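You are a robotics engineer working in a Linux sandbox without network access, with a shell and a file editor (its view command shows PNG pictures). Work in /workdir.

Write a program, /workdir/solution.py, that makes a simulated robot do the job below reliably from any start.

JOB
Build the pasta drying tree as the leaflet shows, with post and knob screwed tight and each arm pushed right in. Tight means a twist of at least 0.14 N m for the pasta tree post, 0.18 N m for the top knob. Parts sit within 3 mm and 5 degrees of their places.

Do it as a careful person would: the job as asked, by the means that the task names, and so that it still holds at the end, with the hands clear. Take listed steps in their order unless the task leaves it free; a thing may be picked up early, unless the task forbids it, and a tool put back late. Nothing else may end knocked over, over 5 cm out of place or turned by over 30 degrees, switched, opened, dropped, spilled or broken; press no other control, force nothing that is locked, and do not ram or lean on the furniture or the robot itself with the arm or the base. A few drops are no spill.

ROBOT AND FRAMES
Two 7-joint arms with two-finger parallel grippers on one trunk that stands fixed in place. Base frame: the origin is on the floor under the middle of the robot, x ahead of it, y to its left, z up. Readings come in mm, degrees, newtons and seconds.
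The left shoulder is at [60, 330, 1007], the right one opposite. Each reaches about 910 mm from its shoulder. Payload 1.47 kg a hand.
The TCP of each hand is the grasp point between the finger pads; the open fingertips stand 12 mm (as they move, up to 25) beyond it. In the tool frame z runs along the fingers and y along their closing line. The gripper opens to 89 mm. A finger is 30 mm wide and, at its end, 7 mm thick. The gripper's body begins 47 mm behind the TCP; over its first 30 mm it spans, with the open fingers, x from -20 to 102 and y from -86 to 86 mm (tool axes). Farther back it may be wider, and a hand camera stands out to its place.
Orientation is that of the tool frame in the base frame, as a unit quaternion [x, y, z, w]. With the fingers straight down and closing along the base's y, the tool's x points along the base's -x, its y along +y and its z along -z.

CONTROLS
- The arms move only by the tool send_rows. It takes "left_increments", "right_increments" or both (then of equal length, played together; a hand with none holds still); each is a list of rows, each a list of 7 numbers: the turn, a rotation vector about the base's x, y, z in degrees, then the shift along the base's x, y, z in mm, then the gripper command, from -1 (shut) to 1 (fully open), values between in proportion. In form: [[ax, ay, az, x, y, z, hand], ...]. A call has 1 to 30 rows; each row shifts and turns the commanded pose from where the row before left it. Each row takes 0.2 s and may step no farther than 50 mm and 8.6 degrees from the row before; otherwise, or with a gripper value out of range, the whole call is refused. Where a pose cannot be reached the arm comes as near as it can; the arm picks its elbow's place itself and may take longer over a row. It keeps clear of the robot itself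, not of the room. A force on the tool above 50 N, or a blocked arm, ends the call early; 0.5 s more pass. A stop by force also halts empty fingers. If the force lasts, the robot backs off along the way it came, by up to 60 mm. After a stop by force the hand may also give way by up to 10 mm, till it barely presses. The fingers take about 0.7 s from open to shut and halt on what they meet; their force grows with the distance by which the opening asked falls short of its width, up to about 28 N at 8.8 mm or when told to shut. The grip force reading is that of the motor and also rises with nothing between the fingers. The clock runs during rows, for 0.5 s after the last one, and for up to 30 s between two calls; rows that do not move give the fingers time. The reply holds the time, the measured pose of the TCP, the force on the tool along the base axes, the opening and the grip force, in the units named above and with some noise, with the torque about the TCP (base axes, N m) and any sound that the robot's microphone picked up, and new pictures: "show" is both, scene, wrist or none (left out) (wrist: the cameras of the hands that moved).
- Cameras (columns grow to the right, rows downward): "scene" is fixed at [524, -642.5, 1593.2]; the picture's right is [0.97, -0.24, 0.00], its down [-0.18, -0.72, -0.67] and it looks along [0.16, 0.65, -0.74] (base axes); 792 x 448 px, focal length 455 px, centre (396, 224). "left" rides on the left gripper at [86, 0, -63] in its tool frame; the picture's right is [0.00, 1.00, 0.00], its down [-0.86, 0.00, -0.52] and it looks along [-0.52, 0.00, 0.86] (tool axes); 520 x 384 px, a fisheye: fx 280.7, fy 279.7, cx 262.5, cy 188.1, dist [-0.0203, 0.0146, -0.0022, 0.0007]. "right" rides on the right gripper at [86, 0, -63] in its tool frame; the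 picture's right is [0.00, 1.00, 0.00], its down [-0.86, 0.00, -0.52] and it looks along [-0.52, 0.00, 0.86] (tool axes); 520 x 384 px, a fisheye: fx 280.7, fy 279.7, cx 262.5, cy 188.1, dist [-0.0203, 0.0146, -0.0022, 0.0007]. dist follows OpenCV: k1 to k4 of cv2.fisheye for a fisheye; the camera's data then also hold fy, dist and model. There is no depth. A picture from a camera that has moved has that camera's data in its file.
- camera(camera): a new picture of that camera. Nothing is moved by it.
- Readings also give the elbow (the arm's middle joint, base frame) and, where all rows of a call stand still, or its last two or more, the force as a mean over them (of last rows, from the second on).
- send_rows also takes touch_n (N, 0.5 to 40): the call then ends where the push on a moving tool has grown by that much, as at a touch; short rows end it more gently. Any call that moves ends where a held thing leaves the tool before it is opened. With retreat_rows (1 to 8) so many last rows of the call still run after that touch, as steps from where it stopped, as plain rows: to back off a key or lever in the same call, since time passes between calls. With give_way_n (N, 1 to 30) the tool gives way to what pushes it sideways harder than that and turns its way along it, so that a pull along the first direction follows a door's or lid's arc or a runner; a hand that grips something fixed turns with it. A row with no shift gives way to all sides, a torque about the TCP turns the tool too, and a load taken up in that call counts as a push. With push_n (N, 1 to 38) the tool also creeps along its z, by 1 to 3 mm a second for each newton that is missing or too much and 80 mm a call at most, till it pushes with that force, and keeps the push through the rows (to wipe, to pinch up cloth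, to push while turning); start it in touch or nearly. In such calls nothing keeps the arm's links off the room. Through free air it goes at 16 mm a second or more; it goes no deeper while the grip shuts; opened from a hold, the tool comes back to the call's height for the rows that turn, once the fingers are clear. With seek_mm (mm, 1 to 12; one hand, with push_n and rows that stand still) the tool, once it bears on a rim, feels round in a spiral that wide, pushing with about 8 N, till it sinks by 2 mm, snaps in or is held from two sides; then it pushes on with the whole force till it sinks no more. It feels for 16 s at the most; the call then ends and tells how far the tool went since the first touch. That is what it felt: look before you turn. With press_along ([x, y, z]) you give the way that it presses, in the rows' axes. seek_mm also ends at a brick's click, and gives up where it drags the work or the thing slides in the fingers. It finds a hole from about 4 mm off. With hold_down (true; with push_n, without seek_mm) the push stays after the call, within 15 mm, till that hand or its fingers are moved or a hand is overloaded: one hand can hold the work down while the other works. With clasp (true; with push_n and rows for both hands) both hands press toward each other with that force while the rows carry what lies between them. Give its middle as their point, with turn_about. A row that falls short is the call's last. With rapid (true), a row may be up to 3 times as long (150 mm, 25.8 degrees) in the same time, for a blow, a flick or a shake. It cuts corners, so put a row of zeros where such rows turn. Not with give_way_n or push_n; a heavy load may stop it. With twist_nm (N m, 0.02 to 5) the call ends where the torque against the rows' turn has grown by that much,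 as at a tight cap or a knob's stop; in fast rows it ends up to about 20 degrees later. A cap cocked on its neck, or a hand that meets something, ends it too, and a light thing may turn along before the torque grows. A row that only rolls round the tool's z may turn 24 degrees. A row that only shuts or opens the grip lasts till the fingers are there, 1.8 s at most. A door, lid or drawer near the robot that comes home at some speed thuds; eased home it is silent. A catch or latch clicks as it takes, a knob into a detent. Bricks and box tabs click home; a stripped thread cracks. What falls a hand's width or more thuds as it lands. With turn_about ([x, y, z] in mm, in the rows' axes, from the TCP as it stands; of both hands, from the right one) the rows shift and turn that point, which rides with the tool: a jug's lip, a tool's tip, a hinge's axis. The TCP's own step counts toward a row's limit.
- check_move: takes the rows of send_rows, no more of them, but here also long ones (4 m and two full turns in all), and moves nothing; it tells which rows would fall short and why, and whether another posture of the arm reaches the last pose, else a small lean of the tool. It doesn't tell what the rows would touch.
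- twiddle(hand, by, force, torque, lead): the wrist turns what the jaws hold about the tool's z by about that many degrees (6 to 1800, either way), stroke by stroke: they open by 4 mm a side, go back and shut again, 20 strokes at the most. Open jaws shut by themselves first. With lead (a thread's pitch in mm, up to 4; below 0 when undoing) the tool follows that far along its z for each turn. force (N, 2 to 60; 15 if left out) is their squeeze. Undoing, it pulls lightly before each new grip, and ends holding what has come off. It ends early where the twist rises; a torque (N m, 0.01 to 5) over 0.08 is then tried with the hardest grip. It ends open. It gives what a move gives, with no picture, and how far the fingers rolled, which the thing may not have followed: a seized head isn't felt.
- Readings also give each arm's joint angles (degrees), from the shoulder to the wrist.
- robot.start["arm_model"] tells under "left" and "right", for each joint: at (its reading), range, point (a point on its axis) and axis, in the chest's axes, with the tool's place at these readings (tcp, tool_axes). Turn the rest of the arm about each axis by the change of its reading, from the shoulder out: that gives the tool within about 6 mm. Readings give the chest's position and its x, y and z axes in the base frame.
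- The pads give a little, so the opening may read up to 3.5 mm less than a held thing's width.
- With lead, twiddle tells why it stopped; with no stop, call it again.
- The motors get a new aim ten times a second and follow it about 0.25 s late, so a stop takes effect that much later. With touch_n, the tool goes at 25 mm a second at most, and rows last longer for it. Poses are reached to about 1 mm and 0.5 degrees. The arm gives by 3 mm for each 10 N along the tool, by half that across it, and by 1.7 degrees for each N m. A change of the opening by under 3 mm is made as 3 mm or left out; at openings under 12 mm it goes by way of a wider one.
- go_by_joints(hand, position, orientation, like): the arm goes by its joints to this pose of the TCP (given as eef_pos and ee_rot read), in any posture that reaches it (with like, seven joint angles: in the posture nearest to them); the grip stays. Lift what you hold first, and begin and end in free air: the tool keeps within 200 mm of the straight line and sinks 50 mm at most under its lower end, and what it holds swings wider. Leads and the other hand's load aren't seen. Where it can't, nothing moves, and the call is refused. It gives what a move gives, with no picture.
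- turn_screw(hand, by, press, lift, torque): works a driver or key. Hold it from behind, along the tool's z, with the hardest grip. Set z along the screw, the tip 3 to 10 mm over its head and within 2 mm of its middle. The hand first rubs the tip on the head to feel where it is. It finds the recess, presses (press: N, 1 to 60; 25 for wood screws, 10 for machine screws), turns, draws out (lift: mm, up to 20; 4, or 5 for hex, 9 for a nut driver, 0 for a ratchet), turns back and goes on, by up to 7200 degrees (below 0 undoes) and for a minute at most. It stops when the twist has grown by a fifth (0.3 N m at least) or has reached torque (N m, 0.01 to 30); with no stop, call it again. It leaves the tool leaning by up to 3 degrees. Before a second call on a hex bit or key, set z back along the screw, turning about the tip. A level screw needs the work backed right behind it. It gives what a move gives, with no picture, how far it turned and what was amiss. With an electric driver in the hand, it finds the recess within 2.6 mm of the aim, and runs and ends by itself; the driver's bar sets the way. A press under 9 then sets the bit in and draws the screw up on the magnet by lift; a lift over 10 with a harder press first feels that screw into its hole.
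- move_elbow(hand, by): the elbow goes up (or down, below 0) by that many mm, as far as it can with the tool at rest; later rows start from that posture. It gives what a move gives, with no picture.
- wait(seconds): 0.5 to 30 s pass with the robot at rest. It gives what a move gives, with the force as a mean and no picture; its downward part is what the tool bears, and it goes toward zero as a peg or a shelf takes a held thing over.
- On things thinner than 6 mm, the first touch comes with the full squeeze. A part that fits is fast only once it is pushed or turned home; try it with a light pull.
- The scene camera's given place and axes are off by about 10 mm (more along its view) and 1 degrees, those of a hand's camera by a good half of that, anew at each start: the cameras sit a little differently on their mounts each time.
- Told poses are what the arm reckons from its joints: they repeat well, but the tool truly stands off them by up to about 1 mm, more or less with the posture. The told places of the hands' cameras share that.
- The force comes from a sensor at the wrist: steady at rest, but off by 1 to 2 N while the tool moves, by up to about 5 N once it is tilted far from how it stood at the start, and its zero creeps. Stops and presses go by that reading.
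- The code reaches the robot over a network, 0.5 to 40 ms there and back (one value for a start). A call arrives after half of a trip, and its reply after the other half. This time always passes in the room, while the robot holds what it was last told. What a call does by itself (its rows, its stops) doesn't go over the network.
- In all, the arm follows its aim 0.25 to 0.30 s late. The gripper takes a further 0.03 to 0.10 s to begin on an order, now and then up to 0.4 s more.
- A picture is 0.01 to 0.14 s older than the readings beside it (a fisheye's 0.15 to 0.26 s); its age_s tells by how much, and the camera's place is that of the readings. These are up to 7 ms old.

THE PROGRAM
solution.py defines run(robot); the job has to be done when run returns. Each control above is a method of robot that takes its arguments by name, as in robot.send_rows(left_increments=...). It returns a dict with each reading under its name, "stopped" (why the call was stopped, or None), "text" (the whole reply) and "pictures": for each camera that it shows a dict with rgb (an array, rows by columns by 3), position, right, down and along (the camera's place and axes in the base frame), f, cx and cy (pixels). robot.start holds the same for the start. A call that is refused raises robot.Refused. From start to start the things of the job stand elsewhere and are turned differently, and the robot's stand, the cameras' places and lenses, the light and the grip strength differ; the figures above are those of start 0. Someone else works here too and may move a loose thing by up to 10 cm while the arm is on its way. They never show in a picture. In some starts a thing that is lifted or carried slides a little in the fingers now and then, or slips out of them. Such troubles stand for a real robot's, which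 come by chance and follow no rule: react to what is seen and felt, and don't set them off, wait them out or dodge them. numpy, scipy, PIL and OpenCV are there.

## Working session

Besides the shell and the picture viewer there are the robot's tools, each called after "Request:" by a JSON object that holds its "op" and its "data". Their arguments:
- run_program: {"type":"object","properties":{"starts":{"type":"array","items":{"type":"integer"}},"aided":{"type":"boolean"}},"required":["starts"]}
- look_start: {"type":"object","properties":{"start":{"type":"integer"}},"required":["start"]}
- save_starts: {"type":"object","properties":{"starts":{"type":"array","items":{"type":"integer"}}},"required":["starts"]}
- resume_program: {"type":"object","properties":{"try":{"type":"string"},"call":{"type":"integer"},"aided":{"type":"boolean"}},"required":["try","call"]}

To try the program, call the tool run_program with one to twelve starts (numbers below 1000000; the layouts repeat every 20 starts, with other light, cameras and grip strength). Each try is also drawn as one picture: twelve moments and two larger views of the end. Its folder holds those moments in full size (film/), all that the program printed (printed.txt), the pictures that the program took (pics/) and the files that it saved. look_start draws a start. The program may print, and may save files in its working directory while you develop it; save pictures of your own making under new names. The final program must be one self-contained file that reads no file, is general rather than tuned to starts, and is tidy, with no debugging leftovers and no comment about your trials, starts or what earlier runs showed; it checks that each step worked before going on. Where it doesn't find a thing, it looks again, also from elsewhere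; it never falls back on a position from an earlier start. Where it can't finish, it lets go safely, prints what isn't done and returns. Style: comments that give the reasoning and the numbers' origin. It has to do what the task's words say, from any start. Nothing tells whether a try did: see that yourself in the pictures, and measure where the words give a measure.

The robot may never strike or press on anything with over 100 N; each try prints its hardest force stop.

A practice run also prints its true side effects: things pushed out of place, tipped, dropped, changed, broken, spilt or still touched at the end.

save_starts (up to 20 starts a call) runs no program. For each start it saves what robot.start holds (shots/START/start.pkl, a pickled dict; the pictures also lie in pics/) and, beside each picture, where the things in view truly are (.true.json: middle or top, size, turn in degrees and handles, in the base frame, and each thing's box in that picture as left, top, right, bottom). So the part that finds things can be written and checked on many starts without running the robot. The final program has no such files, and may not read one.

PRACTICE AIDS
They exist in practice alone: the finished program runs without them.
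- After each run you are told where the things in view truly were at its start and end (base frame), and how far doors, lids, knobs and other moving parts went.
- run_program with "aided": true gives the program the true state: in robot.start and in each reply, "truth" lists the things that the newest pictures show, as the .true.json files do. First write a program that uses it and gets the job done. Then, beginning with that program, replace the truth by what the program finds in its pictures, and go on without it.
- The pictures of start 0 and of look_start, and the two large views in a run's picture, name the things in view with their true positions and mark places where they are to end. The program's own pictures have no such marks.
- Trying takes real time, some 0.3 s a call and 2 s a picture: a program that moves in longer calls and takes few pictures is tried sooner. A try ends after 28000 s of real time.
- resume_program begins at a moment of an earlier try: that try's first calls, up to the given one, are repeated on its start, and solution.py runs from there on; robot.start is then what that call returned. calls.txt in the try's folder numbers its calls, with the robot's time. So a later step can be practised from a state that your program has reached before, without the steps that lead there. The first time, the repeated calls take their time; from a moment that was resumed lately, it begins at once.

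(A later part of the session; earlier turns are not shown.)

```bash
cd /workdir && cat src/a_geo.py src/b_parts.py src/d_hand.py
```

```text
from collections import namedtuple
from contextlib import suppress

import cv2
import numpy as np
from scipy.spatial import ConvexHull
from scipy.spatial.transform import Rotation

UP = np.array([0.0, 0.0, 1.0])
LEFT, RIGHT = "left", "right"


# ---------------------------------------------------------------- geometry

def vec(*values):
    return np.array(values, float)


def norm(v):
    return float(np.linalg.norm(v))


def unit(v):
    return np.asarray(v, float) / np.linalg.norm(v, axis=-1, keepdims=True)


def turn(axis, degrees):
    return Rotation.from_rotvec(np.asarray(axis, float) * degrees, degrees=True).as_matrix()


def turn_between(R_from, R_to):
    """Rotation vector (degrees, base axes) that takes one orientation to the other."""
    return Rotation.from_matrix(R_to @ R_from.T).as_rotvec(degrees=True)


def heading(azimuth):
    return vec(np.cos(np.radians(azimuth)), np.sin(np.radians(azimuth)), 0)


def azimuth_of(v):
    return float(np.degrees(np.arctan2(v[1], v[0])))


def wrap(angle, period=360.0):
    return (angle + period / 2) % period - period / 2


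def at_height(p, z):
    return vec(p[0], p[1], z)


def lean(azimuth, tilt):
    """Tool orientation: fingers down, leaning `tilt` towards `azimuth`, closing level,
    with the camera on the upper, forward side."""
    return turn(UP, azimuth) @ turn([0, 1, 0], -tilt) @ np.diag([1.0, -1.0, -1.0])


class Pose:
    def __init__(self, p, R=np.eye(3)):
        self.p, self.R = np.array(p, float), np.array(R, float)

    def __call__(self, points):
        return np.asarray(points, float) @ self.R.T + self.p

    def __mul__(self, other):
        return Pose(self(other.p), self.R @ other.R)

    def inverse(self):
        return Pose(-self.p @ self.R, self.R.T)

    def shifted(self, by):
        return Pose(self.p + by, self.R)

    def nudged(self, twist):
        """Shifted by twist[:3] (mm) and turned about its origin by twist[3:] (degrees)."""
        return Pose(self.p + twist[:3], turn(twist[3:], 1) @ self.R)

    def swung(self, centre, degrees):
        """Turned about the vertical line through `centre`."""
        R = turn(UP, degrees)
        return Pose(centre + R @ (self.p - centre), R @ self.R)

    @property
    def yaw(self):
        return azimuth_of(self.R[:, 0])

    @property
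    def axis(self):
        return self.R[:, 2]


def standing(p, yaw=0.0):
    return Pose(p, turn(UP, yaw))


def lying(p, azimuth):
    """A part's pose with its axis level, pointing to `azimuth`."""
    return Pose(p, turn(UP, azimuth) @ turn([0, 1, 0], 90))


# ---------------------------------------------------------------- the parts
# Sizes (mm) were measured on the parts. A part is a few convex solids, each given by its corners,
# about its own z axis, and marks: rims and creases with the normals of the faces they lie on.

def ring(radius, z, n=48, phase=0.0):
    a = np.radians(phase + np.arange(n) * 360 / n)
    return np.column_stack([radius * np.cos(a), radius * np.sin(a), np.full(n, float(z))])


def lathe(*profile, n=32):
    return np.vstack([ring(radius, z, n) for radius, z in profile])


def box(xs, ys, zs):
    return np.array([(x, y, z) for x in xs for y in ys for z in zs], float)


def rim(points, *normals):
    return np.vstack([points, points[:1]]), np.array(normals)


class Part:
    def __init__(self, name, colour, width, solids, marks=(), sides=0):
        self.name, self.colour, self.width = name, colour, width
        self.solids, self.marks, self.sides = solids, list(marks), sides
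        self.faces = [np.unique(ConvexHull(s).equations.round(4), axis=0) for s in solids]
        heights = np.vstack(solids)[:, 2]
        self.low, self.high = heights.min(), heights.max()
        self.length = self.high - self.low

    def hides(self, eye, points, grown):
        """Which points lie in or behind the part, grown by that much (all in its own frame)."""
        hidden = np.zeros(len(points), bool)
        for faces in self.faces:
            start = faces[:, :3] @ eye + faces[:, 3] - grown
            end = points @ faces[:, :3].T + faces[:, 3] - grown
            share = start / (start - end + 1e-12)
            enters = np.where(start > 0, np.where(end < 0, share, 2), 0).max(1)
            leaves = np.where((start < 0) & (end > 0), share, 1).min(1)
            hidden |= enters < leaves
        return hidden


def hub(name, sides, width):
    """A prism 26 high with a bore of 17 and a hole of 10.5 in each side; x goes through a hole."""
    radius = width / 2 / np.cos(np.pi / sides)
    top, bottom = (ring(radius, z, sides, -180 / sides) for z in (13, -13))
    marks = [rim(ring(8.5, 13), UP), rim(ring(8.5, -13), -UP)]
    for i in range(sides):
        face, before = heading(i * 360 / sides), heading((i - 1) * 360 / sides)
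        marks += [rim(lying(face * width / 2, i * 360 / sides)(ring(5.25, 0, 24)), face),
                  (top[[i, (i + 1) % sides]], np.array([face, UP])),
                  (np.array([top[i], bottom[i]]), np.array([face, before]))]
    return Part(name, "dark", width, [np.vstack([top, bottom])], marks, sides)


def arm(name, length):
    return Part(name, "pale", 10, [lathe((5.05, -length / 2), (5.05, length / 2), n=24)])


FOOT = Part("foot", "dark", 200, [lathe((100, 3), (100, 23), (95, 28), n=96)])
POST = Part("post", "pale", 26,
            [lathe((13.1, -130), (13.1, 20)), lathe((8.05, 20), (8.05, 112), (5.7, 115))])
HEX = hub("six-sided hub", 6, 56)
SQUARE = hub("square hub", 4, 54)
SPACER = Part("spacer", "pale", 27, [lathe((14.1, -22.3), (14.1, 22.3))],
              [rim(ring(r, 22.3 * end), UP * end) for r in (8.4, 14.1) for end in (1, -1)])
KNOB = Part("knob", "red", 33, [lathe((14.3, -17), (15.9, -12), (16.8, -6), (17.3, 0), (17, 6),
                                      (14.5, 11), (9.4, 14.5), (4, 17))])
LONG = arm("long arm", 190)
SHORT = arm("short arm", 135)

TABLE_Z, TRAY_Z = 740.0, 744.0
# Heights of the parts' origins in the finished tree: the foot is 28 thick, the post's shoulder
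# is 150 above it, and the hubs (26), the spacer (45) and the knob (34) are stacked on that.
TREE_Z = {FOOT: TABLE_Z, POST: 898.0, HEX: 931.0, SPACER: 966.5, SQUARE: 1002.0, KNOB: 1032.0}


def finger_tip(gap):
    """How far the fingertips stand beyond the TCP: they swing on links 57 long."""
    return np.sqrt(57 ** 2 - (gap / 2 - 8) ** 2) - 32


def gripper_boxes(gap):
    """Pad, knuckle and links of the finger on the +y side, as (xs, ys, zs) in the tool frame."""
    y, z = gap / 2, finger_tip(gap)
    return [((-15, 15), (y, y + 8), (z - 52, z)),
            ((-11, 11), (y, y + 15), (z - 60, z - 18)),
            ((-19, 19), (0.7 * y, y + 22), (z - 85, z - 48)),
            ((-12, 12), (y, y + 45), (z - 90, z - 60))]

# ---------------------------------------------------------------- a hand

class Setback(Exception):
    """A step didn't work out this time."""


class Shortfall(Setback):
    """The arm couldn't get there from its present posture."""


class TreeLost(Setback):
    """The tree isn't seen where it was."""


WIDE = 88.8     # the fingers' full opening
HIGH = 1085.0   # at this height the fingers pass over the finished tree


def facing(tool):
    """The azimuth that a tool pose made by lean() looks towards."""
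    return azimuth_of(tool.R[:, 1]) + 90


def is_level(tool):
    """Whether the fingers point within 25 degrees of level, with the camera on top."""
    return tool.R[2, 0] > 0.9


def hand_boxes(gap):
    """Both fingers, the palm with the camera, and the wrist, as boxes in the tool frame."""
    fingers = gripper_boxes(gap)
    mirrored = [(xs, (-ys[1], -ys[0]), zs) for xs, ys, zs in fingers]
    return fingers + mirrored + [((-20, 102), (-45, 45), (-77, -47)),
                                 ((-45, 110), (-50, 50), (-130, -77)),
                                 ((-50, 50), (-50, 50), (-300, -130))]


def clearance(tool, gap, points):
    """How far the nearest of the points is from the hand."""
    if not len(points):
        return np.inf
    boxes = np.array(hand_boxes(gap), float)
    local = tool.inverse()(points)[:, None]
    outside = np.maximum(np.maximum(boxes[..., 0] - local, local - boxes[..., 1]), 0)
    return float(np.linalg.norm(outside, axis=2).min())


class Hand:
    def __init__(self, robot, side, readings):
        self.robot, self.side, self.readings = robot, side, readings
        self.sign = 1 if side == LEFT else -1
        self.shoulder = vec(60, 330 * self.sign, 1007)
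        # Its places of rest beside the tree: looking down, and level for the work on the post.
        self.rest = Pose([540, 420 * self.sign, HIGH], lean(0, 31))
        self.level_rest = Pose([740, 400 * self.sign, 1000], lean(0, 80))
        self.opening = WIDE
        self.mount, self.tint = np.zeros(6), 0.0
        self.part, self.hold = None, None       # what it holds, and that in the tool frame
        self.origin = None                      # the tool pose that puts it back

    def reading(self, name):
        return np.array(self.readings[f"{self.side}_{name}"], float)

    @property
    def pose(self):
        return Pose(self.reading("eef_pos"), Rotation.from_quat(self.reading("ee_rot")).as_matrix())

    @property
    def gap(self):
        return float(self.reading("finger_gap"))

    @property
    def load(self):
        """What the hand holds, as a list of (part, pose)."""
        return [(self.part, self.pose * self.hold)] if self.part else []

    def bearing(self, point):
        return azimuth_of(point - self.shoulder)

    def reaches(self, tool):
        """From the arm's model: the wrist lies 247 behind the TCP and 76 off the tool's line
        (on the far side for a level hand), and gets 649 from the shoulder. 630 keeps the
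        elbow bent."""
        q = tool.inverse()(self.shoulder) + vec(0, 0, 247)
        return np.hypot(np.hypot(q[0], q[1]) + (76 if is_level(tool) else -76), q[2]) < 630

    def within_reach(self, tool):
        """The pose, drawn level towards the shoulder as far as that takes."""
        way = -heading(self.bearing(tool.p))
        return tool.shifted(way * next((d for d in range(0, 300, 5)
                                        if self.reaches(tool.shifted(way * d))), 0))

    def rows(self, start, goal, step, turn_step=8.0):
        twist = np.r_[turn_between(start.R, goal.R), goal.p - start.p]
        count = int(max(1, np.ceil(norm(twist[:3]) / turn_step), np.ceil(norm(twist[3:]) / step)))
        return [twist / count] * count

    def send(self, rows, **options):
        """Plays rows of (turn, shift) with the present opening. Tells whether they were stopped."""
        grip = min(self.opening / (WIDE / 2) - 1, 1.0)
        rows = [[*map(float, row), float(grip)] for row in rows]
        for i in range(0, len(rows), 30):
            reply = self.robot.send_rows(**{self.side + "_increments": rows[i:i + 30]}, **options)
            self.readings.update(reply)
            if reply["stopped"]:
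                break
        if self.part and (self.gap < self.part.width / 3 or "left the" in str(reply["stopped"])):
            name, self.part = self.part.name, None
            raise Setback(f"the {name} slipped out of the fingers")
        return bool(reply["stopped"])

    def move(self, *goals, step=40.0, turn_step=8.0, exact=False):
        """Goes through free air by way of the goals. The arm sags by 1 to 3 mm, differently
        from place to place, so an exact move ends with corrections."""
        path = [self.pose, *goals]
        rows = [row for a, b in zip(path, path[1:]) for row in self.rows(a, b, step, turn_step)]
        for _ in range(4 if exact else 1):
            if self.send(rows + [np.zeros(6)] * exact):
                raise Setback(f"the {self.side} hand met something on its way")
            rows = self.rows(self.pose, goals[-1], step)
            if norm(rows[0][3:]) < 0.6 and norm(rows[0][:3]) < 0.35:
                break
        if norm(self.pose.p - goals[-1].p) > 15:
            raise Shortfall(f"the {self.side} hand fell short of its aim")

    def shift(self, by, step=20.0):
        self.move(self.pose.shifted(by), step=step)

    def feel(self, by, force, step=5.0):
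        """Shifts till it touches something with that force. Tells whether it did."""
        return self.send(self.rows(self.pose, self.pose.shifted(by), step), touch_n=force)

    def stir(self, radius, press):
        """One small level circle, pressing that many mm on downwards."""
        path = [vec(0, 0, 0), *(radius * heading(a) - press * UP for a in range(0, 361, 45)),
                -press * UP]
        self.send([np.r_[0, 0, 0, step] for step in np.diff(path, axis=0)])

    def swing(self, centre, degrees, step=8.0, **options):
        """Turns about the vertical line through `centre`. Tells whether it was stopped."""
        count = int(np.ceil(abs(degrees) / step))
        return self.send([vec(0, 0, degrees / count, 0, 0, 0)] * count,
                         turn_about=at_height(centre - self.pose.p, 0).tolist(), **options)

    def open(self, width):
        self.part, self.opening = None, width
        self.send([np.zeros(6)])

    def shut_on(self, width):
        """Shuts the fingers. Tells whether they met something that wide (the pads give 3.5)."""
        self.open(0)
        return -4.5 < self.gap - width < 3

    def look(self):
        """A picture may be 0.26 s older than its readings, so the hand has to be at rest."""
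        for _ in range(4):
            before = self.pose
            self.send([np.zeros(6)])
            if norm(self.pose.p - before.p) < 0.6:
                break
        picture = self.robot.camera(camera=self.side)["pictures"][self.side]
        return View(picture, self.pose, self.gap, self.mount, self.tint)

    def raise_elbow(self):
        """Stroke after stroke, the elbow creeps sideways and down."""
        if abs(self.reading("joint angles")[2]) > 20:
            self.readings.update(self.robot.move_elbow(hand=self.side, by=100))

    def take_posture(self, goal):
        """Goes to the goal by the joints, elbow up and nothing twisted. Rows let the joints drift
        towards their stops, most of all where the tool swings through the forearm's line."""
        joints = self.reading("joint angles")
        if norm(self.pose.p - goal.p) < 20 and np.abs(joints[::2]).max() < 25:
            return
        try:
            self.readings.update(self.robot.go_by_joints(
                hand=self.side, position=goal.p.tolist(),
                orientation=Rotation.from_matrix(goal.R).as_quat().tolist(),
                like=[0, 0, 0, 120, 0, -60 if is_level(goal) else 50, 0]))
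        except self.robot.Refused:
            self.move(goal)
```

```bash
cd /workdir && cat src/c_view.py; cat dev/ov.sh dev/st.sh dev/tl.sh
```

```text
# ---------------------------------------------------------------- pictures

class View:
    """One picture of a hand camera, with the tool's pose and the fingers' gap at the time."""

    def __init__(self, picture, tool, gap, mount, tint):
        axes = np.column_stack([picture[key] for key in ("right", "down", "along")])
        self.told = Pose(picture["position"], Rotation.from_matrix(axes).as_matrix())
        self.focal = vec(picture["f"], picture["fy"])
        self.centre = vec(picture["cx"], picture["cy"])
        self.dist = np.array(picture["dist"])
        self.picture, self.rgb, self.tool, self.gap = picture, picture["rgb"], tool, gap
        self.remount(mount)

        r, g, b = cv2.split(cv2.GaussianBlur(self.rgb.astype(np.float32), (0, 0), 0.7))
        # Colour counts more than brightness in an edge, so shadows' borders are weak.
        self.tones = cv2.merge([r - b, r - g, 0.2 * (r + g + b)])
        # Log ratios don't change with the light's strength. Warmth: trays -0.2, fingers 0.1,
        # woods over 0.4. Redness over that of the table (`tint`): dark wood 0.24, knob over 0.5.
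        red, yellow = np.log((r + 8) / (g + 8)), np.log((g + 8) / (b + 8))
        self.warmth = red + yellow
        self.warm = np.clip((self.warmth - 0.15) / 0.2, 0, 1)
        self.redness = red - 0.65 * yellow
        dark = np.clip((self.redness - tint - 0.08) / 0.1, 0, 1)
        bright = np.clip((self.redness - tint - 0.36) / 0.14, 0, 1)
        self.colours = {"pale": self.warm * (1 - dark), "dark": self.warm * (dark - bright),
                        "red": bright}

        # What the fingers, the lens's rim and the palm (at the bottom) hide. Before the mount
        # is known the fingers may stand 25 pixels off.
        mask = self.cover([tool(box(*b) * [1, side, 1]) for b in gripper_boxes(gap)
                           for side in (1, -1)], 3 if mount.any() else 25)
        rows, columns = np.indices(mask.shape)
        mask[np.hypot(columns - self.centre[0], rows - self.centre[1]) > 285] = 1
        mask[:3] = mask[-22:] = mask[:, :3] = mask[:, -3:] = 1
        self.blind = np.float32(mask)

    def remount(self, mount):
        """`mount` corrects the camera's told place: shift (mm) and turn (degrees), own axes."""
        self.eye = self.told * Pose(mount[:3], turn(mount[3:], 1))

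    def project(self, points):
        q = (points - self.eye.p) @ self.eye.R
        r = np.hypot(q[..., 0], q[..., 1]) + 1e-9
        angle = np.arctan2(r, q[..., 2])
        scale = angle * (1 + np.polyval([*self.dist[::-1], 0], angle ** 2)) / r
        return q[..., :2] * scale[..., None] * self.focal + self.centre

    @staticmethod
    def sample(image, pixels, outside=0.0):
        grid = np.float32(pixels).reshape(-1, pixels.shape[-2], 2)
        values = cv2.remap(image, grid, None, cv2.INTER_LINEAR, borderValue=outside)
        return values.reshape(pixels.shape[:-1] + image.shape[2:])

    def sees(self, points, others=()):
        """Which points are in the picture and behind neither the hand nor `others`."""
        seen = self.sample(self.blind, self.project(points), 1.0) < 0.1
        for part, pose in others:
            back = pose.inverse()
            seen &= ~part.hides(back(self.eye.p), back(points), 1.0)
        return seen

    def spread(self, line, step):
        """Points about `step` pixels apart along a polyline, with its direction there."""
        lengths = np.linalg.norm(np.diff(self.project(line), axis=0), axis=1) + 1e-9
        ends = np.cumsum(lengths)
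        at = np.arange(min(step, ends[-1]) / 2, ends[-1], step)
        i = np.searchsorted(ends, at)
        side = line[i + 1] - line[i]
        return line[i + 1] - side * ((ends[i] - at) / lengths[i])[:, None], unit(side)

    def silhouette(self, corners, step):
        """The outline of a convex solid: the hull of its corners as seen from the camera."""
        rays = unit(corners - self.eye.p)
        ahead = unit(rays.mean(0))
        across = unit(np.cross(self.eye.R[:, 1], ahead))
        flat = rays @ np.column_stack([across, np.cross(ahead, across)])
        flat *= 1000 / np.maximum(rays @ ahead, 0.02)[:, None]
        hull = cv2.convexHull(np.float32(flat), returnPoints=False)[:, 0]
        return self.spread(corners[np.append(hull, hull[0])], step)

    def cover(self, solids, margin=0):
        """The mask of the pixels that these solids fill."""
        mask = np.zeros(self.rgb.shape[:2], np.uint8)
        for corners in solids:
            outline = self.project(self.silhouette(corners, 3)[0])
            cv2.fillPoly(mask, [np.int32(np.round(outline))], 1)
        return cv2.dilate(mask, np.ones((2 * margin + 1,) * 2, np.uint8))

    def contour(self, part, pose, others=(), step=2.0):
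        """Points of the part's outline and marks that can be seen, with their directions."""
        pieces = [self.silhouette(pose(solid), step) for solid in part.solids]
        for line, normals in part.marks:
            line = pose(line)
            if np.all(normals @ pose.R.T @ unit(self.eye.p - line.mean(0)) > 0.25):
                pieces.append(self.spread(line, step))
        points, ways = (np.vstack(arrays) for arrays in zip(*pieces))
        seen = self.sees(points, others)
        if len(part.solids) > 1:
            back = pose.inverse()
            seen &= ~part.hides(back(self.eye.p), back(points), -0.3)
        return points[seen], ways[seen]

    def edges(self, points, ways, reach):
        """The strongest edge near each point, across its line: pixel, normal and strength."""
        pixels = self.project(points)
        normals = unit(self.project(points + 0.1 * ways) - pixels + 1e-12)[:, ::-1] * [1, -1]
        steps = np.arange(-reach - 1.5, reach + 1.6, 0.5)
        profile = self.sample(self.tones, pixels[:, None] + steps[:, None] * normals[:, None])
        slope = np.linalg.norm(profile[:, 3:] - profile[:, :-3], axis=2)
        steps = steps[:-3] + 0.75
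        peaks = slope[:, 1:-1] * (slope[:, 1:-1] >= slope[:, :-2]) * (slope[:, 1:-1] > slope[:, 2:])
        k = np.argmax(peaks / (1 + (steps[1:-1] / reach) ** 2), axis=1)
        n = np.arange(len(points))
        a, b, c = slope[n, k], slope[n, k + 1], slope[n, k + 2]
        offset = steps[k + 1] + 0.25 * np.clip((a - c) / np.minimum(a - 2 * b + c, -1e-6), -1, 1)
        return pixels + offset[:, None] * normals, normals, peaks[n, k]


# ---------------------------------------------------------------- fitting shapes to edges

def shifts(size, *ways):
    return [np.r_[size * np.asarray(way, float), 0, 0, 0] for way in ways]


def turns(size, *axes):
    return [np.r_[0, 0, 0, size * np.asarray(axis, float)] for axis in axes]


# Twists (shift, turn) that a fit may use; their size is about what the start may be off by.
SLIDE, RISE, SPIN = shifts(5, [1, 0, 0], [0, 1, 0]), shifts(3, UP), turns(5, UP)
WEAK_EDGE = 6.0     # the grain of the picture makes slopes of up to about 5


def robust_step(residuals, count, strength, reach):
    """One linearised least-squares step that discounts weak edges and far ones."""
    r = residuals(np.zeros(count))
    J = np.column_stack([(residuals(e * 0.01) - r) / 0.01 for e in np.eye(count)])
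    x = np.zeros(count)
    for _ in range(10):
        w = np.clip(strength / 20, 0, 1) / (1 + ((r + J @ x) / (0.45 * reach)) ** 2) ** 2
        x = -np.linalg.solve(J.T @ (J * w[:, None]) + 0.5 * np.eye(count), J.T @ (w * r))
    return x


def narrowing(reach):
    return [r for r in (16, 11, 7, 5, 3) if r <= reach] + [2, 2]


def agreement(view, part, pose, others=()):
    """The share of the visible contour that has an edge. The part's two ends and two flanks
    count alike, else any long strip would pass for an arm."""
    points, ways = view.contour(part, pose, others)
    if len(points) < 20:
        return 0.0
    # An edge may be off by a pixel or, from close by, by the 0.6 mm that the shapes are good to.
    slack = np.maximum(1.0, 0.6 * view.focal[0] / np.linalg.norm(points - view.eye.p, axis=1))
    pixels, _, strength = view.edges(points, ways, 2)
    good = (np.linalg.norm(pixels - view.project(points), axis=1) < slack) & (strength > WEAK_EDGE)
    if abs(pose.axis[2]) > 0.7:
        return float(good.mean())
    local = pose.inverse()(points)
    flank = np.abs(ways @ pose.axis) > 0.7
    side = np.where(flank, (points - pose.p) @ np.cross(pose.axis, view.eye.p - pose.p), local[:, 2])
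    groups = [good[(flank == f) & ((side > 0) == s)] for f in (0, 1) for s in (0, 1)]
    shares = [g.mean() for g in groups if len(g) >= 3]
    return float(0.7 * np.mean(shares) + 0.3 * min(shares))


def fit(views, part, pose, freedom, reach=7, others=()):
    """Moves the part by the `freedom` twists till its contour lies on the pictures' edges.
    Returns the pose and its agreement with the last picture."""
    freedom = np.array(freedom)
    for r in narrowing(reach):
        matches = []
        for view in views:
            points, ways = view.contour(part, pose, others)
            if len(points) < 20:
                return pose, 0.0
            matches.append((view, pose.inverse()(points), *view.edges(points, ways, r)))

        def residuals(x):
            moved = pose.nudged(x @ freedom)
            return np.concatenate([np.sum((view.project(moved(local)) - pixels) * normals, 1)
                                   for view, local, pixels, normals, _ in matches])

        strength = np.concatenate([m[-1] for m in matches])
        pose = pose.nudged(robust_step(residuals, len(freedom), strength, r) @ freedom)
    return pose, agreement(views[-1], part, pose, others)


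def best(*fits):
    return max(fits, key=lambda pose_and_score: pose_and_score[1])


def colour_share(view, part, pose, others=()):
    """How much of the part's place has the part's colour; 0 if little of it is in view."""
    points = []
    for solid in map(pose, part.solids):
        middle, outline = solid.mean(0), view.silhouette(solid, 3)[0]
        points += [middle + share * (outline - middle) for share in (0.5, 0.7, 0.85)]
    points = np.vstack(points)
    points += unit(view.eye.p - points) * part.width / 2        # out to the part's near side
    seen = view.sees(points, others)
    if seen.mean() < 0.3:
        return 0.0
    return float(view.sample(view.colours[part.colour], view.project(points[seen])).mean())


def calibrate(views, foot):
    """The camera's mount from pictures of the foot taken with open fingers. The fingers tie
    the camera to the tool, the foot seen from several sides settles how it is turned.
    Returns the mount, the foot's pose and the worst agreement of a picture."""
    first = views[0]
    # The fingers are dark and stay put: the pictures' brightest pixels show them alone.
    fingers = View(dict(first.picture, rgb=np.max([v.rgb for v in views], axis=0)),
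                   first.tool, first.gap, np.zeros(6), 0)
    y = first.gap / 2
    pads = [box((-14.75, 14.75), (s * (y + 0.45), s * (y + 8.1)), (-40, 11)) for s in (1, -1)]
    sizes = vec(6, 6, 6, 0.6, 0.6, 0.6, 8, 8)
    state = np.zeros(8)

    def apply(x):
        for view in views + [fingers]:
            view.remount(x[:6])
        return vec(x[6], x[7], 0)

    for round_, reach in enumerate((16, 11, 7, 3, 7, 5, 3, 2, 2)):
        shift = apply(state)
        matches = []
        for view in views:
            points, ways = view.contour(FOOT, foot.shifted(shift))
            keep = points[:, 2] > (TABLE_Z + 5 if reach < 5 else 0)     # the base lies in shadow
            if keep.any():
                matches.append((view, points[keep] - shift, 1,
                                *view.edges(points[keep], ways[keep], reach)))
        for pad in pads if round_ > 3 else ():
            points, ways = fingers.silhouette(fingers.tool(pad), 1.0)
            local = fingers.tool.inverse()(points)
            # Only near its tip is the pad free of the knuckle; its corners are rounded.
            keep = ((local[:, 2] > np.where(local[:, 0] > 0, 2, -25))
                    & (np.linalg.norm(local[:, None] - pad, axis=2).min(1) > 1.5))
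            matches.append((fingers, points[keep], 0,
                            *fingers.edges(points[keep], ways[keep], reach)))

        def residuals(x):
            moved = apply(state + x * sizes)
            return np.concatenate([np.sum((view.project(points + k * moved) - pixels) * normals, 1)
                                   for view, points, k, pixels, normals, _ in matches])

        state += sizes * robust_step(residuals, 8, np.concatenate([m[-1] for m in matches]), reach)
    foot = foot.shifted(apply(state))
    return state[:6], foot, min(agreement(view, FOOT, foot) for view in views)


# ---------------------------------------------------------------- finding loose parts

def resting_poses(part, fallen=False):
    """How a part rests in its tray, or after a fall: poses at the origin, one for each yaw."""
    def on_side(step, height):
        period = 360 if part in (POST, KNOB) else 180
        return [lying([0, 0, TRAY_Z + height], a) for a in range(0, period, step)]

    if part is FOOT:
        return [standing([0, 0, TABLE_Z])]
    if part.length > 100:       # the racks hold the post's axis 22 above the tray, an arm's 17
        return on_side(3, part.width / 2 if fallen else 22 if part is POST else 17)
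    if part.sides:
        z = (TABLE_Z if fallen else TRAY_Z) - part.low
        return [standing([0, 0, z], a) for a in range(0, 360 // part.sides, 10)]
    return on_side(15, part.width / 2) if fallen else [standing([0, 0, TRAY_Z - part.low])]


def is_astray(part, pose):
    """Whether the part has to be put right before it can be taken for the tree."""
    if part in (LONG, SHORT):
        return pose.p[2] != TRAY_Z + 17
    return part in (SPACER, KNOB) and pose.axis[2] < 0.5


def footprint_kernel(part, pose, cell):
    """Weights that give the colour within the part's footprint less that in a band round it."""
    half = int(np.abs(pose(np.vstack(part.solids))[:, :2]).max() / cell) + 5
    fine = np.zeros((4 * (2 * half + 1),) * 2, np.uint8)
    for solid in part.solids:
        corners = np.int32(np.round((pose(solid)[:, :2] / cell + half) * 4 + 1.5))
        cv2.fillConvexPoly(fine, cv2.convexHull(corners), 1)
    away = cv2.distanceTransform(1 - fine, cv2.DIST_L2, 3) * cell / 4
    inside, band = (cv2.resize(np.float32(m), None, fx=0.25, fy=0.25, interpolation=cv2.INTER_AREA)
                    for m in (fine, (away > 2) & (away < 8)))
    return inside / inside.sum() - band / band.sum()


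def guesses(view, part, poses, count, others, cell=2.0):
    """The `count` places where the picture, seen from above, best shows the part's footprint."""
    xs, ys = np.arange(440, 1000, cell), view.eye.p[1] + np.arange(-420, 420, cell)
    level = poses[0](vec(0, 0, part.high if part.colour == "dark" else 0))[2]
    pixels = view.project(np.stack([*np.meshgrid(xs, ys), np.full((len(ys), len(xs)), level)], -1))
    hidden = np.maximum(view.blind, view.cover([p(s) for o, p in others for s in o.solids]))
    plan = view.sample((view.colours[part.colour] - 0.3) * (1 - hidden), pixels)
    scores, which = np.full(plan.shape, -1, np.float32), np.zeros(plan.shape, int)
    for i, pose in enumerate(poses):
        score = cv2.filter2D(plan, -1, footprint_kernel(part, pose, cell))
        which[score > scores] = i
        scores = np.maximum(scores, score)
    found = []
    while len(found) < count and scores.max() > 0.25:
        row, column = np.unravel_index(np.argmax(scores), scores.shape)
        pose = poses[which[row, column]].shifted(vec(xs[column], ys[row], 0))
        found.append(pose)
        for solid in part.solids:
            corners = cv2.convexHull(np.int32((pose(solid)[:, :2] - [xs[0], ys[0]]) / cell))
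            cv2.fillConvexPoly(scores, corners, -1)
            cv2.polylines(scores, [corners], True, -1, 5)
    return found


def between_ends(view, part, pose):
    """Slides a long part along its axis to where most of it has its colour."""
    line = pose(np.outer(np.arange(part.low - 30, part.high + 30), UP))
    colour = view.sample((view.colours[part.colour] - 0.5) * (1 - view.blind), view.project(line))
    sums = np.convolve(colour, np.ones(int(part.length)), "valid")
    offsets = np.arange(len(sums)) - 30
    return pose.shifted(pose.axis * offsets[np.argmax(sums - 0.02 * np.abs(offsets))])


def refit(view, part, pose, others=()):
    """Fits a resting part near `pose`. Returns the pose and its agreement, 0 if the colour is wrong."""
    freedom = SLIDE + (SPIN if part.sides or pose.axis[2] < 0.9 else [])
    if part.length > 100 and is_astray(part, pose):     # it may lie on a rack or on other arms
        freedom = freedom + RISE
    pose, score = fit([view], part, pose, freedom, 7, others)
    if part.length > 100 and score < 0.9:
        again = fit([view], part, between_ends(view, part, pose), freedom, 5, others)
        pose, score = best((pose, score), again)
    return pose, score * (colour_share(view, part, pose, others) > 0.5)


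def find(view, part, count=1, others=(), fallen=False):
    """Up to `count` such parts in the picture, the clearest first."""
    fits = [refit(view, part, guess, others)
            for guess in guesses(view, part, resting_poses(part, fallen), count + 2, others)]
    found = []
    for pose, score in sorted(fits, key=lambda f: -f[1]):
        if score > 0.62 and all(norm(pose.p - other.p) > 0.8 * part.width for other in found):
            found.append(pose)
    return found[:count]


def table_tint(view):
    """The redness of the table, which is most of what is warm in an overview."""
    return float(np.median(view.redness[(view.warm > 0.9) & (view.blind < 0.5)]))


def free_spot(views, foot, wish, radius, cell=4.0):
    """The place nearest to `wish` with bare table for that radius round it, else the foot's."""
    xs, ys = np.arange(400, 900, cell), np.arange(-300, 300, cell)
    plan = np.stack([*np.meshgrid(xs, ys), np.full((len(ys), len(xs)), TABLE_Z)], -1)
    under_foot = np.linalg.norm(plan - foot, axis=2) < 100
    seen, wooden = under_foot.copy(), np.ones(plan.shape[:2], bool)
    for view in views:
        pixels = view.project(plan)
        shown = view.sample(view.blind, pixels, 1.0) < 0.1
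        warmth = cv2.medianBlur(view.sample(view.warmth, pixels), 5)
        wooden &= ~shown | under_foot | (warmth > np.percentile(warmth[shown], 75) - 0.4)
        seen |= shown
    # The floor may be wooden too, so the table counts only as far as the trays reach.
    front = max(xs[(wooden.mean(0) > 0.9) & (xs < foot[0])], default=0) - 15
    free = np.pad(np.uint8(seen & wooden & (xs > front)), 1)
    spots = plan[cv2.distanceTransform(free, cv2.DIST_L2, 5)[1:-1, 1:-1] > radius / cell]
    return min(spots, key=lambda p: norm(p - wish), default=foot)


#!/bin/sh
# ov.sh run... : steps and setbacks, short
for r in "$@"; do echo "-- $r"; grep -E "STEP|SETBACK|END|Error" /workdir/runs/$r/log.txt | sed 's/== STEP //; s/ t [0-9.]*$//; s/ call /@/; s/SETBACK /!!/; s/six-sided hub/hex/; s/square hub/sq/; s/add_arm left hex/L/; s/add_arm right sq/S/; s/thread //' | tr '\n' ';' | cut -c1-1500; echo; done
#!/bin/sh
# st.sh run step-number : the log of one step
awk -v n=$2 '/== STEP/{c++} c==n' /workdir/runs/$1/log.txt
#!/bin/sh
# tl.sh run lines : the end of a log, short
grep -vE "take.move" /workdir/runs/$1/log.txt | tail -$2 | sed 's/stopped in row/row/; s/ (.* hand): the force on the tool changed/ touch/' | cut -c1-${3:-160}
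```

```bash
cd /workdir && dev/ov.sh 034_start9 034_start10 034_start0 034_start4 034_start11 034_start14 034_start15; cat dev/trace.py
```

```text
-- 034_start9
get_ready@0;set_post@42;screw post@83;!!the post isn't tight and right down;screw post@144;!!the post isn't tight and right down;screw post@199;place_tree@261;!!the tree isn't seen at its new place;place_tree@289;hex@289;!!the hex didn't go on;hex@329;!!the hex didn't go on;hex@389;!!the hex didn't go on;hex@446;!!the hex didn't go on;hex@498;!!the hex didn't go on;hex@560;!!the hex didn't go on;END cpu 14.86 calls 613;

-- 034_start10
get_ready@0;set_post@41;!!the post didn't go on;set_post@83;!!the tree isn't where it was;set_post@92;!!the tree isn't where it was;set_post@111;!!the tree isn't where it was;set_post@121;!!the post didn't go on;set_post@170;!!the tree isn't where it was;END cpu 4.68 calls 176;

-- 034_start0
get_ready@0;set_post@38;screw post@72;place_tree@253;hex@275;spacer@309;sq@351;knob@388;align_hubs@421;screw knob@421;place_tree@658;L@678;!!a long arm didn't go in;L@796;!!a long arm didn't go in;L@920;L@972;!!a long arm didn't go in;L@1105;!!a long arm didn't go in;L@1237;L@1281;!!a long arm didn't go in;L@1424;L@1469;L@1534;L@1611;S@1655;!!a short arm isn't seen to be right in;S@1701;S@1723;S@1763;S@1800;END cpu 32.43 calls 1842;

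-- 034_start4
get_ready@0;set_post@41;screw post@77;place_tree@257;hex@278;spacer@312;sq@343;knob@378;align_hubs@414;screw knob@414;place_tree@662;L@679;L@742;L@788;!!a long arm didn't go in;L@916;L@964;L@1000;L@1041;S@1081;S@1129;S@1172;S@1222;END cpu 23.48 calls 1279;

-- 034_start11
get_ready@0;set_post@42;screw post@81;place_tree@262;hex@285;spacer@319;sq@355;knob@387;align_hubs@421;screw knob@421;place_tree@654;L@671;!!a long arm didn't go in;L@798;L@842;L@884;L@926;L@972;L@1015;S@1054;!!a short arm isn't seen to be right in;S@1102;!!a short arm didn't go in;S@1230;!!a short arm isn't seen to be right in;S@1251;!!a short arm isn't seen to be right in;S@1273;!!a short arm didn't go in;S@1411;!!a short arm isn't seen to be right in;END cpu 26.51 calls 1434;

-- 034_start14
get_ready@0;set_post@40;screw post@78;place_tree@257;hex@276;spacer@310;sq@342;knob@377;align_hubs@413;screw knob@413;place_tree@665;L@686;L@747;L@799;L@854;L@897;L@937;S@979;!!a short arm didn't go in;S@1088;!!a short arm didn't go in;S@1229;!!a short arm isn't seen to be right in;S@1274;!!a short arm didn't go in;S@1412;!!a short arm isn't seen to be right in;S@1433;!!a short arm isn't seen to be right in;END cpu 26.03 calls 1453;

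-- 034_start15
get_ready@0;set_post@39;screw post@76;place_tree@255;hex@273;spacer@305;sq@351;knob@386;align_hubs@415;screw knob@415;place_tree@661;L@681;L@730;L@775;L@813;!!a long arm didn't go in;L@940;L@985;L@1026;S@1066;!!a short arm isn't seen to be right in;S@1118;!!a short arm didn't go in;S@1261;!!a short arm isn't seen to be right in;S@1284;!!a short arm isn't seen to be right in;S@1304;!!a short arm isn't seen to be right in;S@1325;!!a short arm isn't seen to be right in;END cpu 26.88 calls 1346;



# ================================================================ DEV TRACE
import pickle as _pk, sys as _sys, time as _time, traceback as _tb
np.set_printoptions(precision=1, suppress=True, linewidth=220)
KEY={FOOT:'foot',POST:'post',HEX:'six',SQUARE:'square',SPACER:'spacer',KNOB:'knob',LONG:'long',SHORT:'short'}
class T: n=0; truth=None; calls=0; job=None; last=None
def log(*a):
    with open('log.txt','a') as f: f.write(' '.join(('%.2f'%x if isinstance(x,float) else str(x)) for x in a)+'\n')
def _who(skip=('send','move','shift','feel','swing','stir','open','shut_on','look','_send','_look','_move','w','left','<genexpr>')):
    f=_sys._getframe(1); inner=''
    while f.f_code.co_name in skip: 
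        if f.f_code.co_name[0]!='_' and f.f_code.co_name!='send': inner=f.f_code.co_name
        f=f.f_back
    return '%s.%s'%(f.f_code.co_name,inner)
def _true(part,p):
    c=[x for x in (T.truth or []) if KEY[part] in x['name']]
    return min(c,key=lambda x:norm(p-x['centre'])) if c else None
_send0=Hand.send
def _send(s,rows,**o):
    try: return _send0(s,rows,**o)
    finally:
        r=s.readings; w=_who()
        if not w.endswith('.look'):
            log('  ',w,s.side[0],'t%d'%r['time'],s.pose.p,'az%.1f'%wrap(facing(s.pose)),'F',s.reading('ft_force'),'Tz%.2f'%s.reading('torque')[2],'g%.1f'%s.gap,'J',*np.int32(s.reading('joint angles')),('STOP '+r['stopped'][:60]) if r.get('stopped') else '', *[l for l in r['text'].split('\n') if 'sound' in l or 'hear' in l or 'short' in l])
Hand.send=_send
_cam=None
_look0=Hand.look
def _look(s):
    v=_look0(s); T.n+=1; w=_who(('look','_look','sight_tree','w')).split('.')[0]
    v.name='%03d_%s'%(T.n,w); v.truth=T.truth
    tr=T.job.tree
    st=None if tr is None else dict(frame=(tr.frame.p,tr.frame.R),stack={KEY[k]:(p.p,p.R) for k,p in tr.stack.items()},arms={KEY[h]:[i for g,i in tr.arms if g is h] for h in (HEX,SQUARE)})
    _pk.dump(dict(pic=v.picture,last={k:x for k,x in s.readings.items() if k not in('pictures',)},truth=T.truth,mount=s.mount,tint=s.tint,side=s.side,tree=st,held=(KEY[s.part],s.hold.p,s.hold.R) if s.part else None),open(v.name+'.pkl','wb'))
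    log('LOOK',v.name,'t%d'%s.readings['time'],'call',T.calls)
    if s.part:
        p=s.load[0][1]; x=_true(s.part,p.p)
        if x: log('   held-true',p.p-x['centre'],'ztop',x['foot_top_z'],'tilt',x['tilt'],'yaw',x['yaw'])
    on=[x for x in T.truth or [] if x['centre'][2]>800 or 'foot' in x['name']]
    ax=[x for x in on if 'post' in x['name'] and x['tilt'] is not None]
    if on and w not in('take','survey','calibrate'):
        c=vec(*ax[0]['centre']) if ax else None
        log('   TRUE',*[('%s r%.1f z%d y%d;'%(x['name'][:1].upper(),norm((vec(*x['centre'])-c)[:2]),x['centre'][2],x['yaw']) if 'drying' in x['name'] and c is not None else '%s %s y%d t%d;'%(x['name'].replace('pasta tree ','')[:4],np.int32(x['centre']),x['yaw'],x['tilt'])) for x in on])
    return v
Hand.look=_look
_refit0=refit
def refit(view,part,pose,others=(),*a,**k):
    p,s=_refit0(view,part,pose,others,*a,**k)
    if _sys._getframe(1).f_code.co_name not in('find','<listcomp>'):
        x=_true(part,p.p); log('   refit',part.name,'s',s,'moved',p.p-pose.p,'err',x and p.p-x['centre'])
    return p,s
_find0=find
def find(view,part,*a,**k):
    F=_find0(view,part,*a,**k)
    e=[norm(p.p-_true(part,p.p)['centre']) if _true(part,p.p) else -1 for p in F]
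    log('   find',part.name,len(F),np.array(e)); return F
_cal0=calibrate
def calibrate(views,foot):
    r=_cal0(views,foot); x=_true(FOOT,foot.p); log('   CAL',np.round(r[0],2).tolist(),r[1].p,'s',r[2],x and x['centre']); return r
_loc0=Tree.locate
def _loc(s,view,*a,**k):
    f=s.frame; r=_loc0(s,view,*a,**k); x=_true(POST if POST in s.stack else FOOT,f.p); h=_true(HEX,f.p)
    log('   locate',r,'by',(s.frame.p-f.p)[:2],'%.1f'%wrap(s.frame.yaw-f.yaw),'err',x and (s.frame.p-x['centre'])[:2],HEX in s.stack and h and '%.1f'%wrap(s.pose_of(HEX).yaw-h['yaw'],30),'s',agreement(view,s.shape(s.stack),s.frame,s.arm_things()+list(a[0] if a else ()))); return r
Tree.locate=_loc
_ho0=Tree.height_of
def _ho(s,view,part):
    r=_ho0(s,view,part); x=_true(part,s.pose_of(part).p); log('   height',part.name,r and float(r),'true',x and x['centre'][2],'hub yaw err',*['%.1f'%wrap(s.pose_of(h).yaw-_true(h,s.frame.p)['yaw'],30) for h in (HEX,SQUARE) if h in s.stack and _true(h,s.frame.p)]); return r
Tree.height_of=_ho
_sa0=Tree.tip_of
def _sa(s,view,hub,hole):
    part=ARM_OF[hub]; r=_sa0(s,view,hub,hole); x=_true(part,s.arm_pose(hub,hole).p); h=_true(hub,s.frame.p)
    log('   ARM tip',r if r is None else float(r),'true',x and h and norm((vec(*x['centre'])-h['centre'])[:2])-part.length/2); return r
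Tree.tip_of=_sa
_re0=Hand.raise_elbow
def _re(s):
    j=s.reading('joint angles'); p=s.pose.p; _re0(s)
    if abs(j[2])>20: log('   elbow',j,s.reading('joint angles'),s.pose.p-p,s.readings['text'][:80].replace('\n',' '))
Hand.raise_elbow=_re
_tp0=Hand.take_posture
def _tp(s,g):
    j=s.reading('joint angles'); t=s.readings['time']; _tp0(s,g)
    if s.readings['time']>t: log('   posture',np.int32(j),np.int32(s.reading('joint angles')),s.pose.p,'dt',s.readings['time']-t,s.readings.get('stopped'))
Hand.take_posture=_tp
_mv0=Hand.move
def _move(s,*goals,**k):
    tr=T.job.tree
    if tr is not None and len(tr.stack)>1:
        P=surface(tr.things()); path=[s.pose,*goals]; c=[]
        for a,b in zip(path,path[1:]):
            t=np.r_[b.p-a.p,turn_between(a.R,b.R)]
            c+=[clearance(a.nudged(t*u),max(s.opening,s.gap),P) for u in np.linspace(0,1,8)]
        if min(c)<min(c[0],c[-1],15)-1: log('   NEAR',_who(),np.array(c))
    if not all(s.reaches(g) for g in goals): log('   FAR',_who(),goals[-1].p)
    return _mv0(s,*goals,**k)
Hand.move=_move
_si=Setback.__init__
def _setback(s,*a): log('SETBACK',*a); _si(s,*a)
Setback.__init__=_setback
def _step(name):
    f=getattr(Job,name)
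    def w(s,*a,**k):
        log('== STEP',name,*[getattr(x,'name',getattr(x,'side',x)) for x in a],'call',T.calls,'t',s.left.readings['time'])
        if s.tree is not None:
            tr=s.tree
            _pk.dump(dict(mounts=[(h.mount,h.tint,h.opening) for h in (s.left,s.right)],trays=[s.trays[h] for h in (s.left,s.right)],frame=(tr.frame.p,tr.frame.R),stack={KEY[k]:(p.p,p.R) for k,p in tr.stack.items()},arms={KEY[h]:[i for g,i in tr.arms if g is h] for h in (HEX,SQUARE)},n=T.n,spot=s.spot),open('state_%04d.pk'%T.calls,'wb'))
        return f(s,*a,**k)
    setattr(Job,name,w)
for _n in ('get_ready','set_post','thread','screw','place_tree','align_hubs','add_arm'): _step(_n)
class _Robot:
    def __init__(s,r): s._r=r; s.start=r.start; s.Refused=r.Refused
    def __getattr__(s,n):
        f=getattr(s._r,n)
        def g(**k):
            T.calls+=1; r=f(**k)
            if n=='camera':
                t=r.get('truth'); T.truth=t.get('things',t) if isinstance(t,dict) else t
            return r
        return g
_ji=Job.__init__
def _jinit(s,r): _ji(s,r); T.job=s
Job.__init__=_jinit
def restore(robot):
    job=Job(robot); d=_pk.loads(STATE); K={v:k for k,v in KEY.items()}
    for h,(m,t,o),tray in zip((job.left,job.right),d['mounts'],d['trays']): h.mount,h.tint,h.opening=m,t,o; job.trays[h]=tray
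    job.tree=Tree(Pose(*d['frame'])); job.tree.stack={K[k]:Pose(*p) for k,p in d['stack'].items()}
    job.tree.arms={(K[h],i) for h,a in d['arms'].items() for i in a}; T.n=d['n']; job.spot=d.get('spot',job.tree.frame.p)
    if d['held']:
        h=getattr(job,d['held'][0]); h.part=K[d['held'][1]]; h.hold=Pose(*d['held'][2:])
    return job
_run0=run
def run(robot):
    t=_time.process_time()
    try: (experiment if 'experiment' in globals() else _run0)(_Robot(robot))
    except Exception: log(_tb.format_exc()); print(_tb.format_exc()[-400:])
    log('END cpu',_time.process_time()-t,'calls',T.calls)
```

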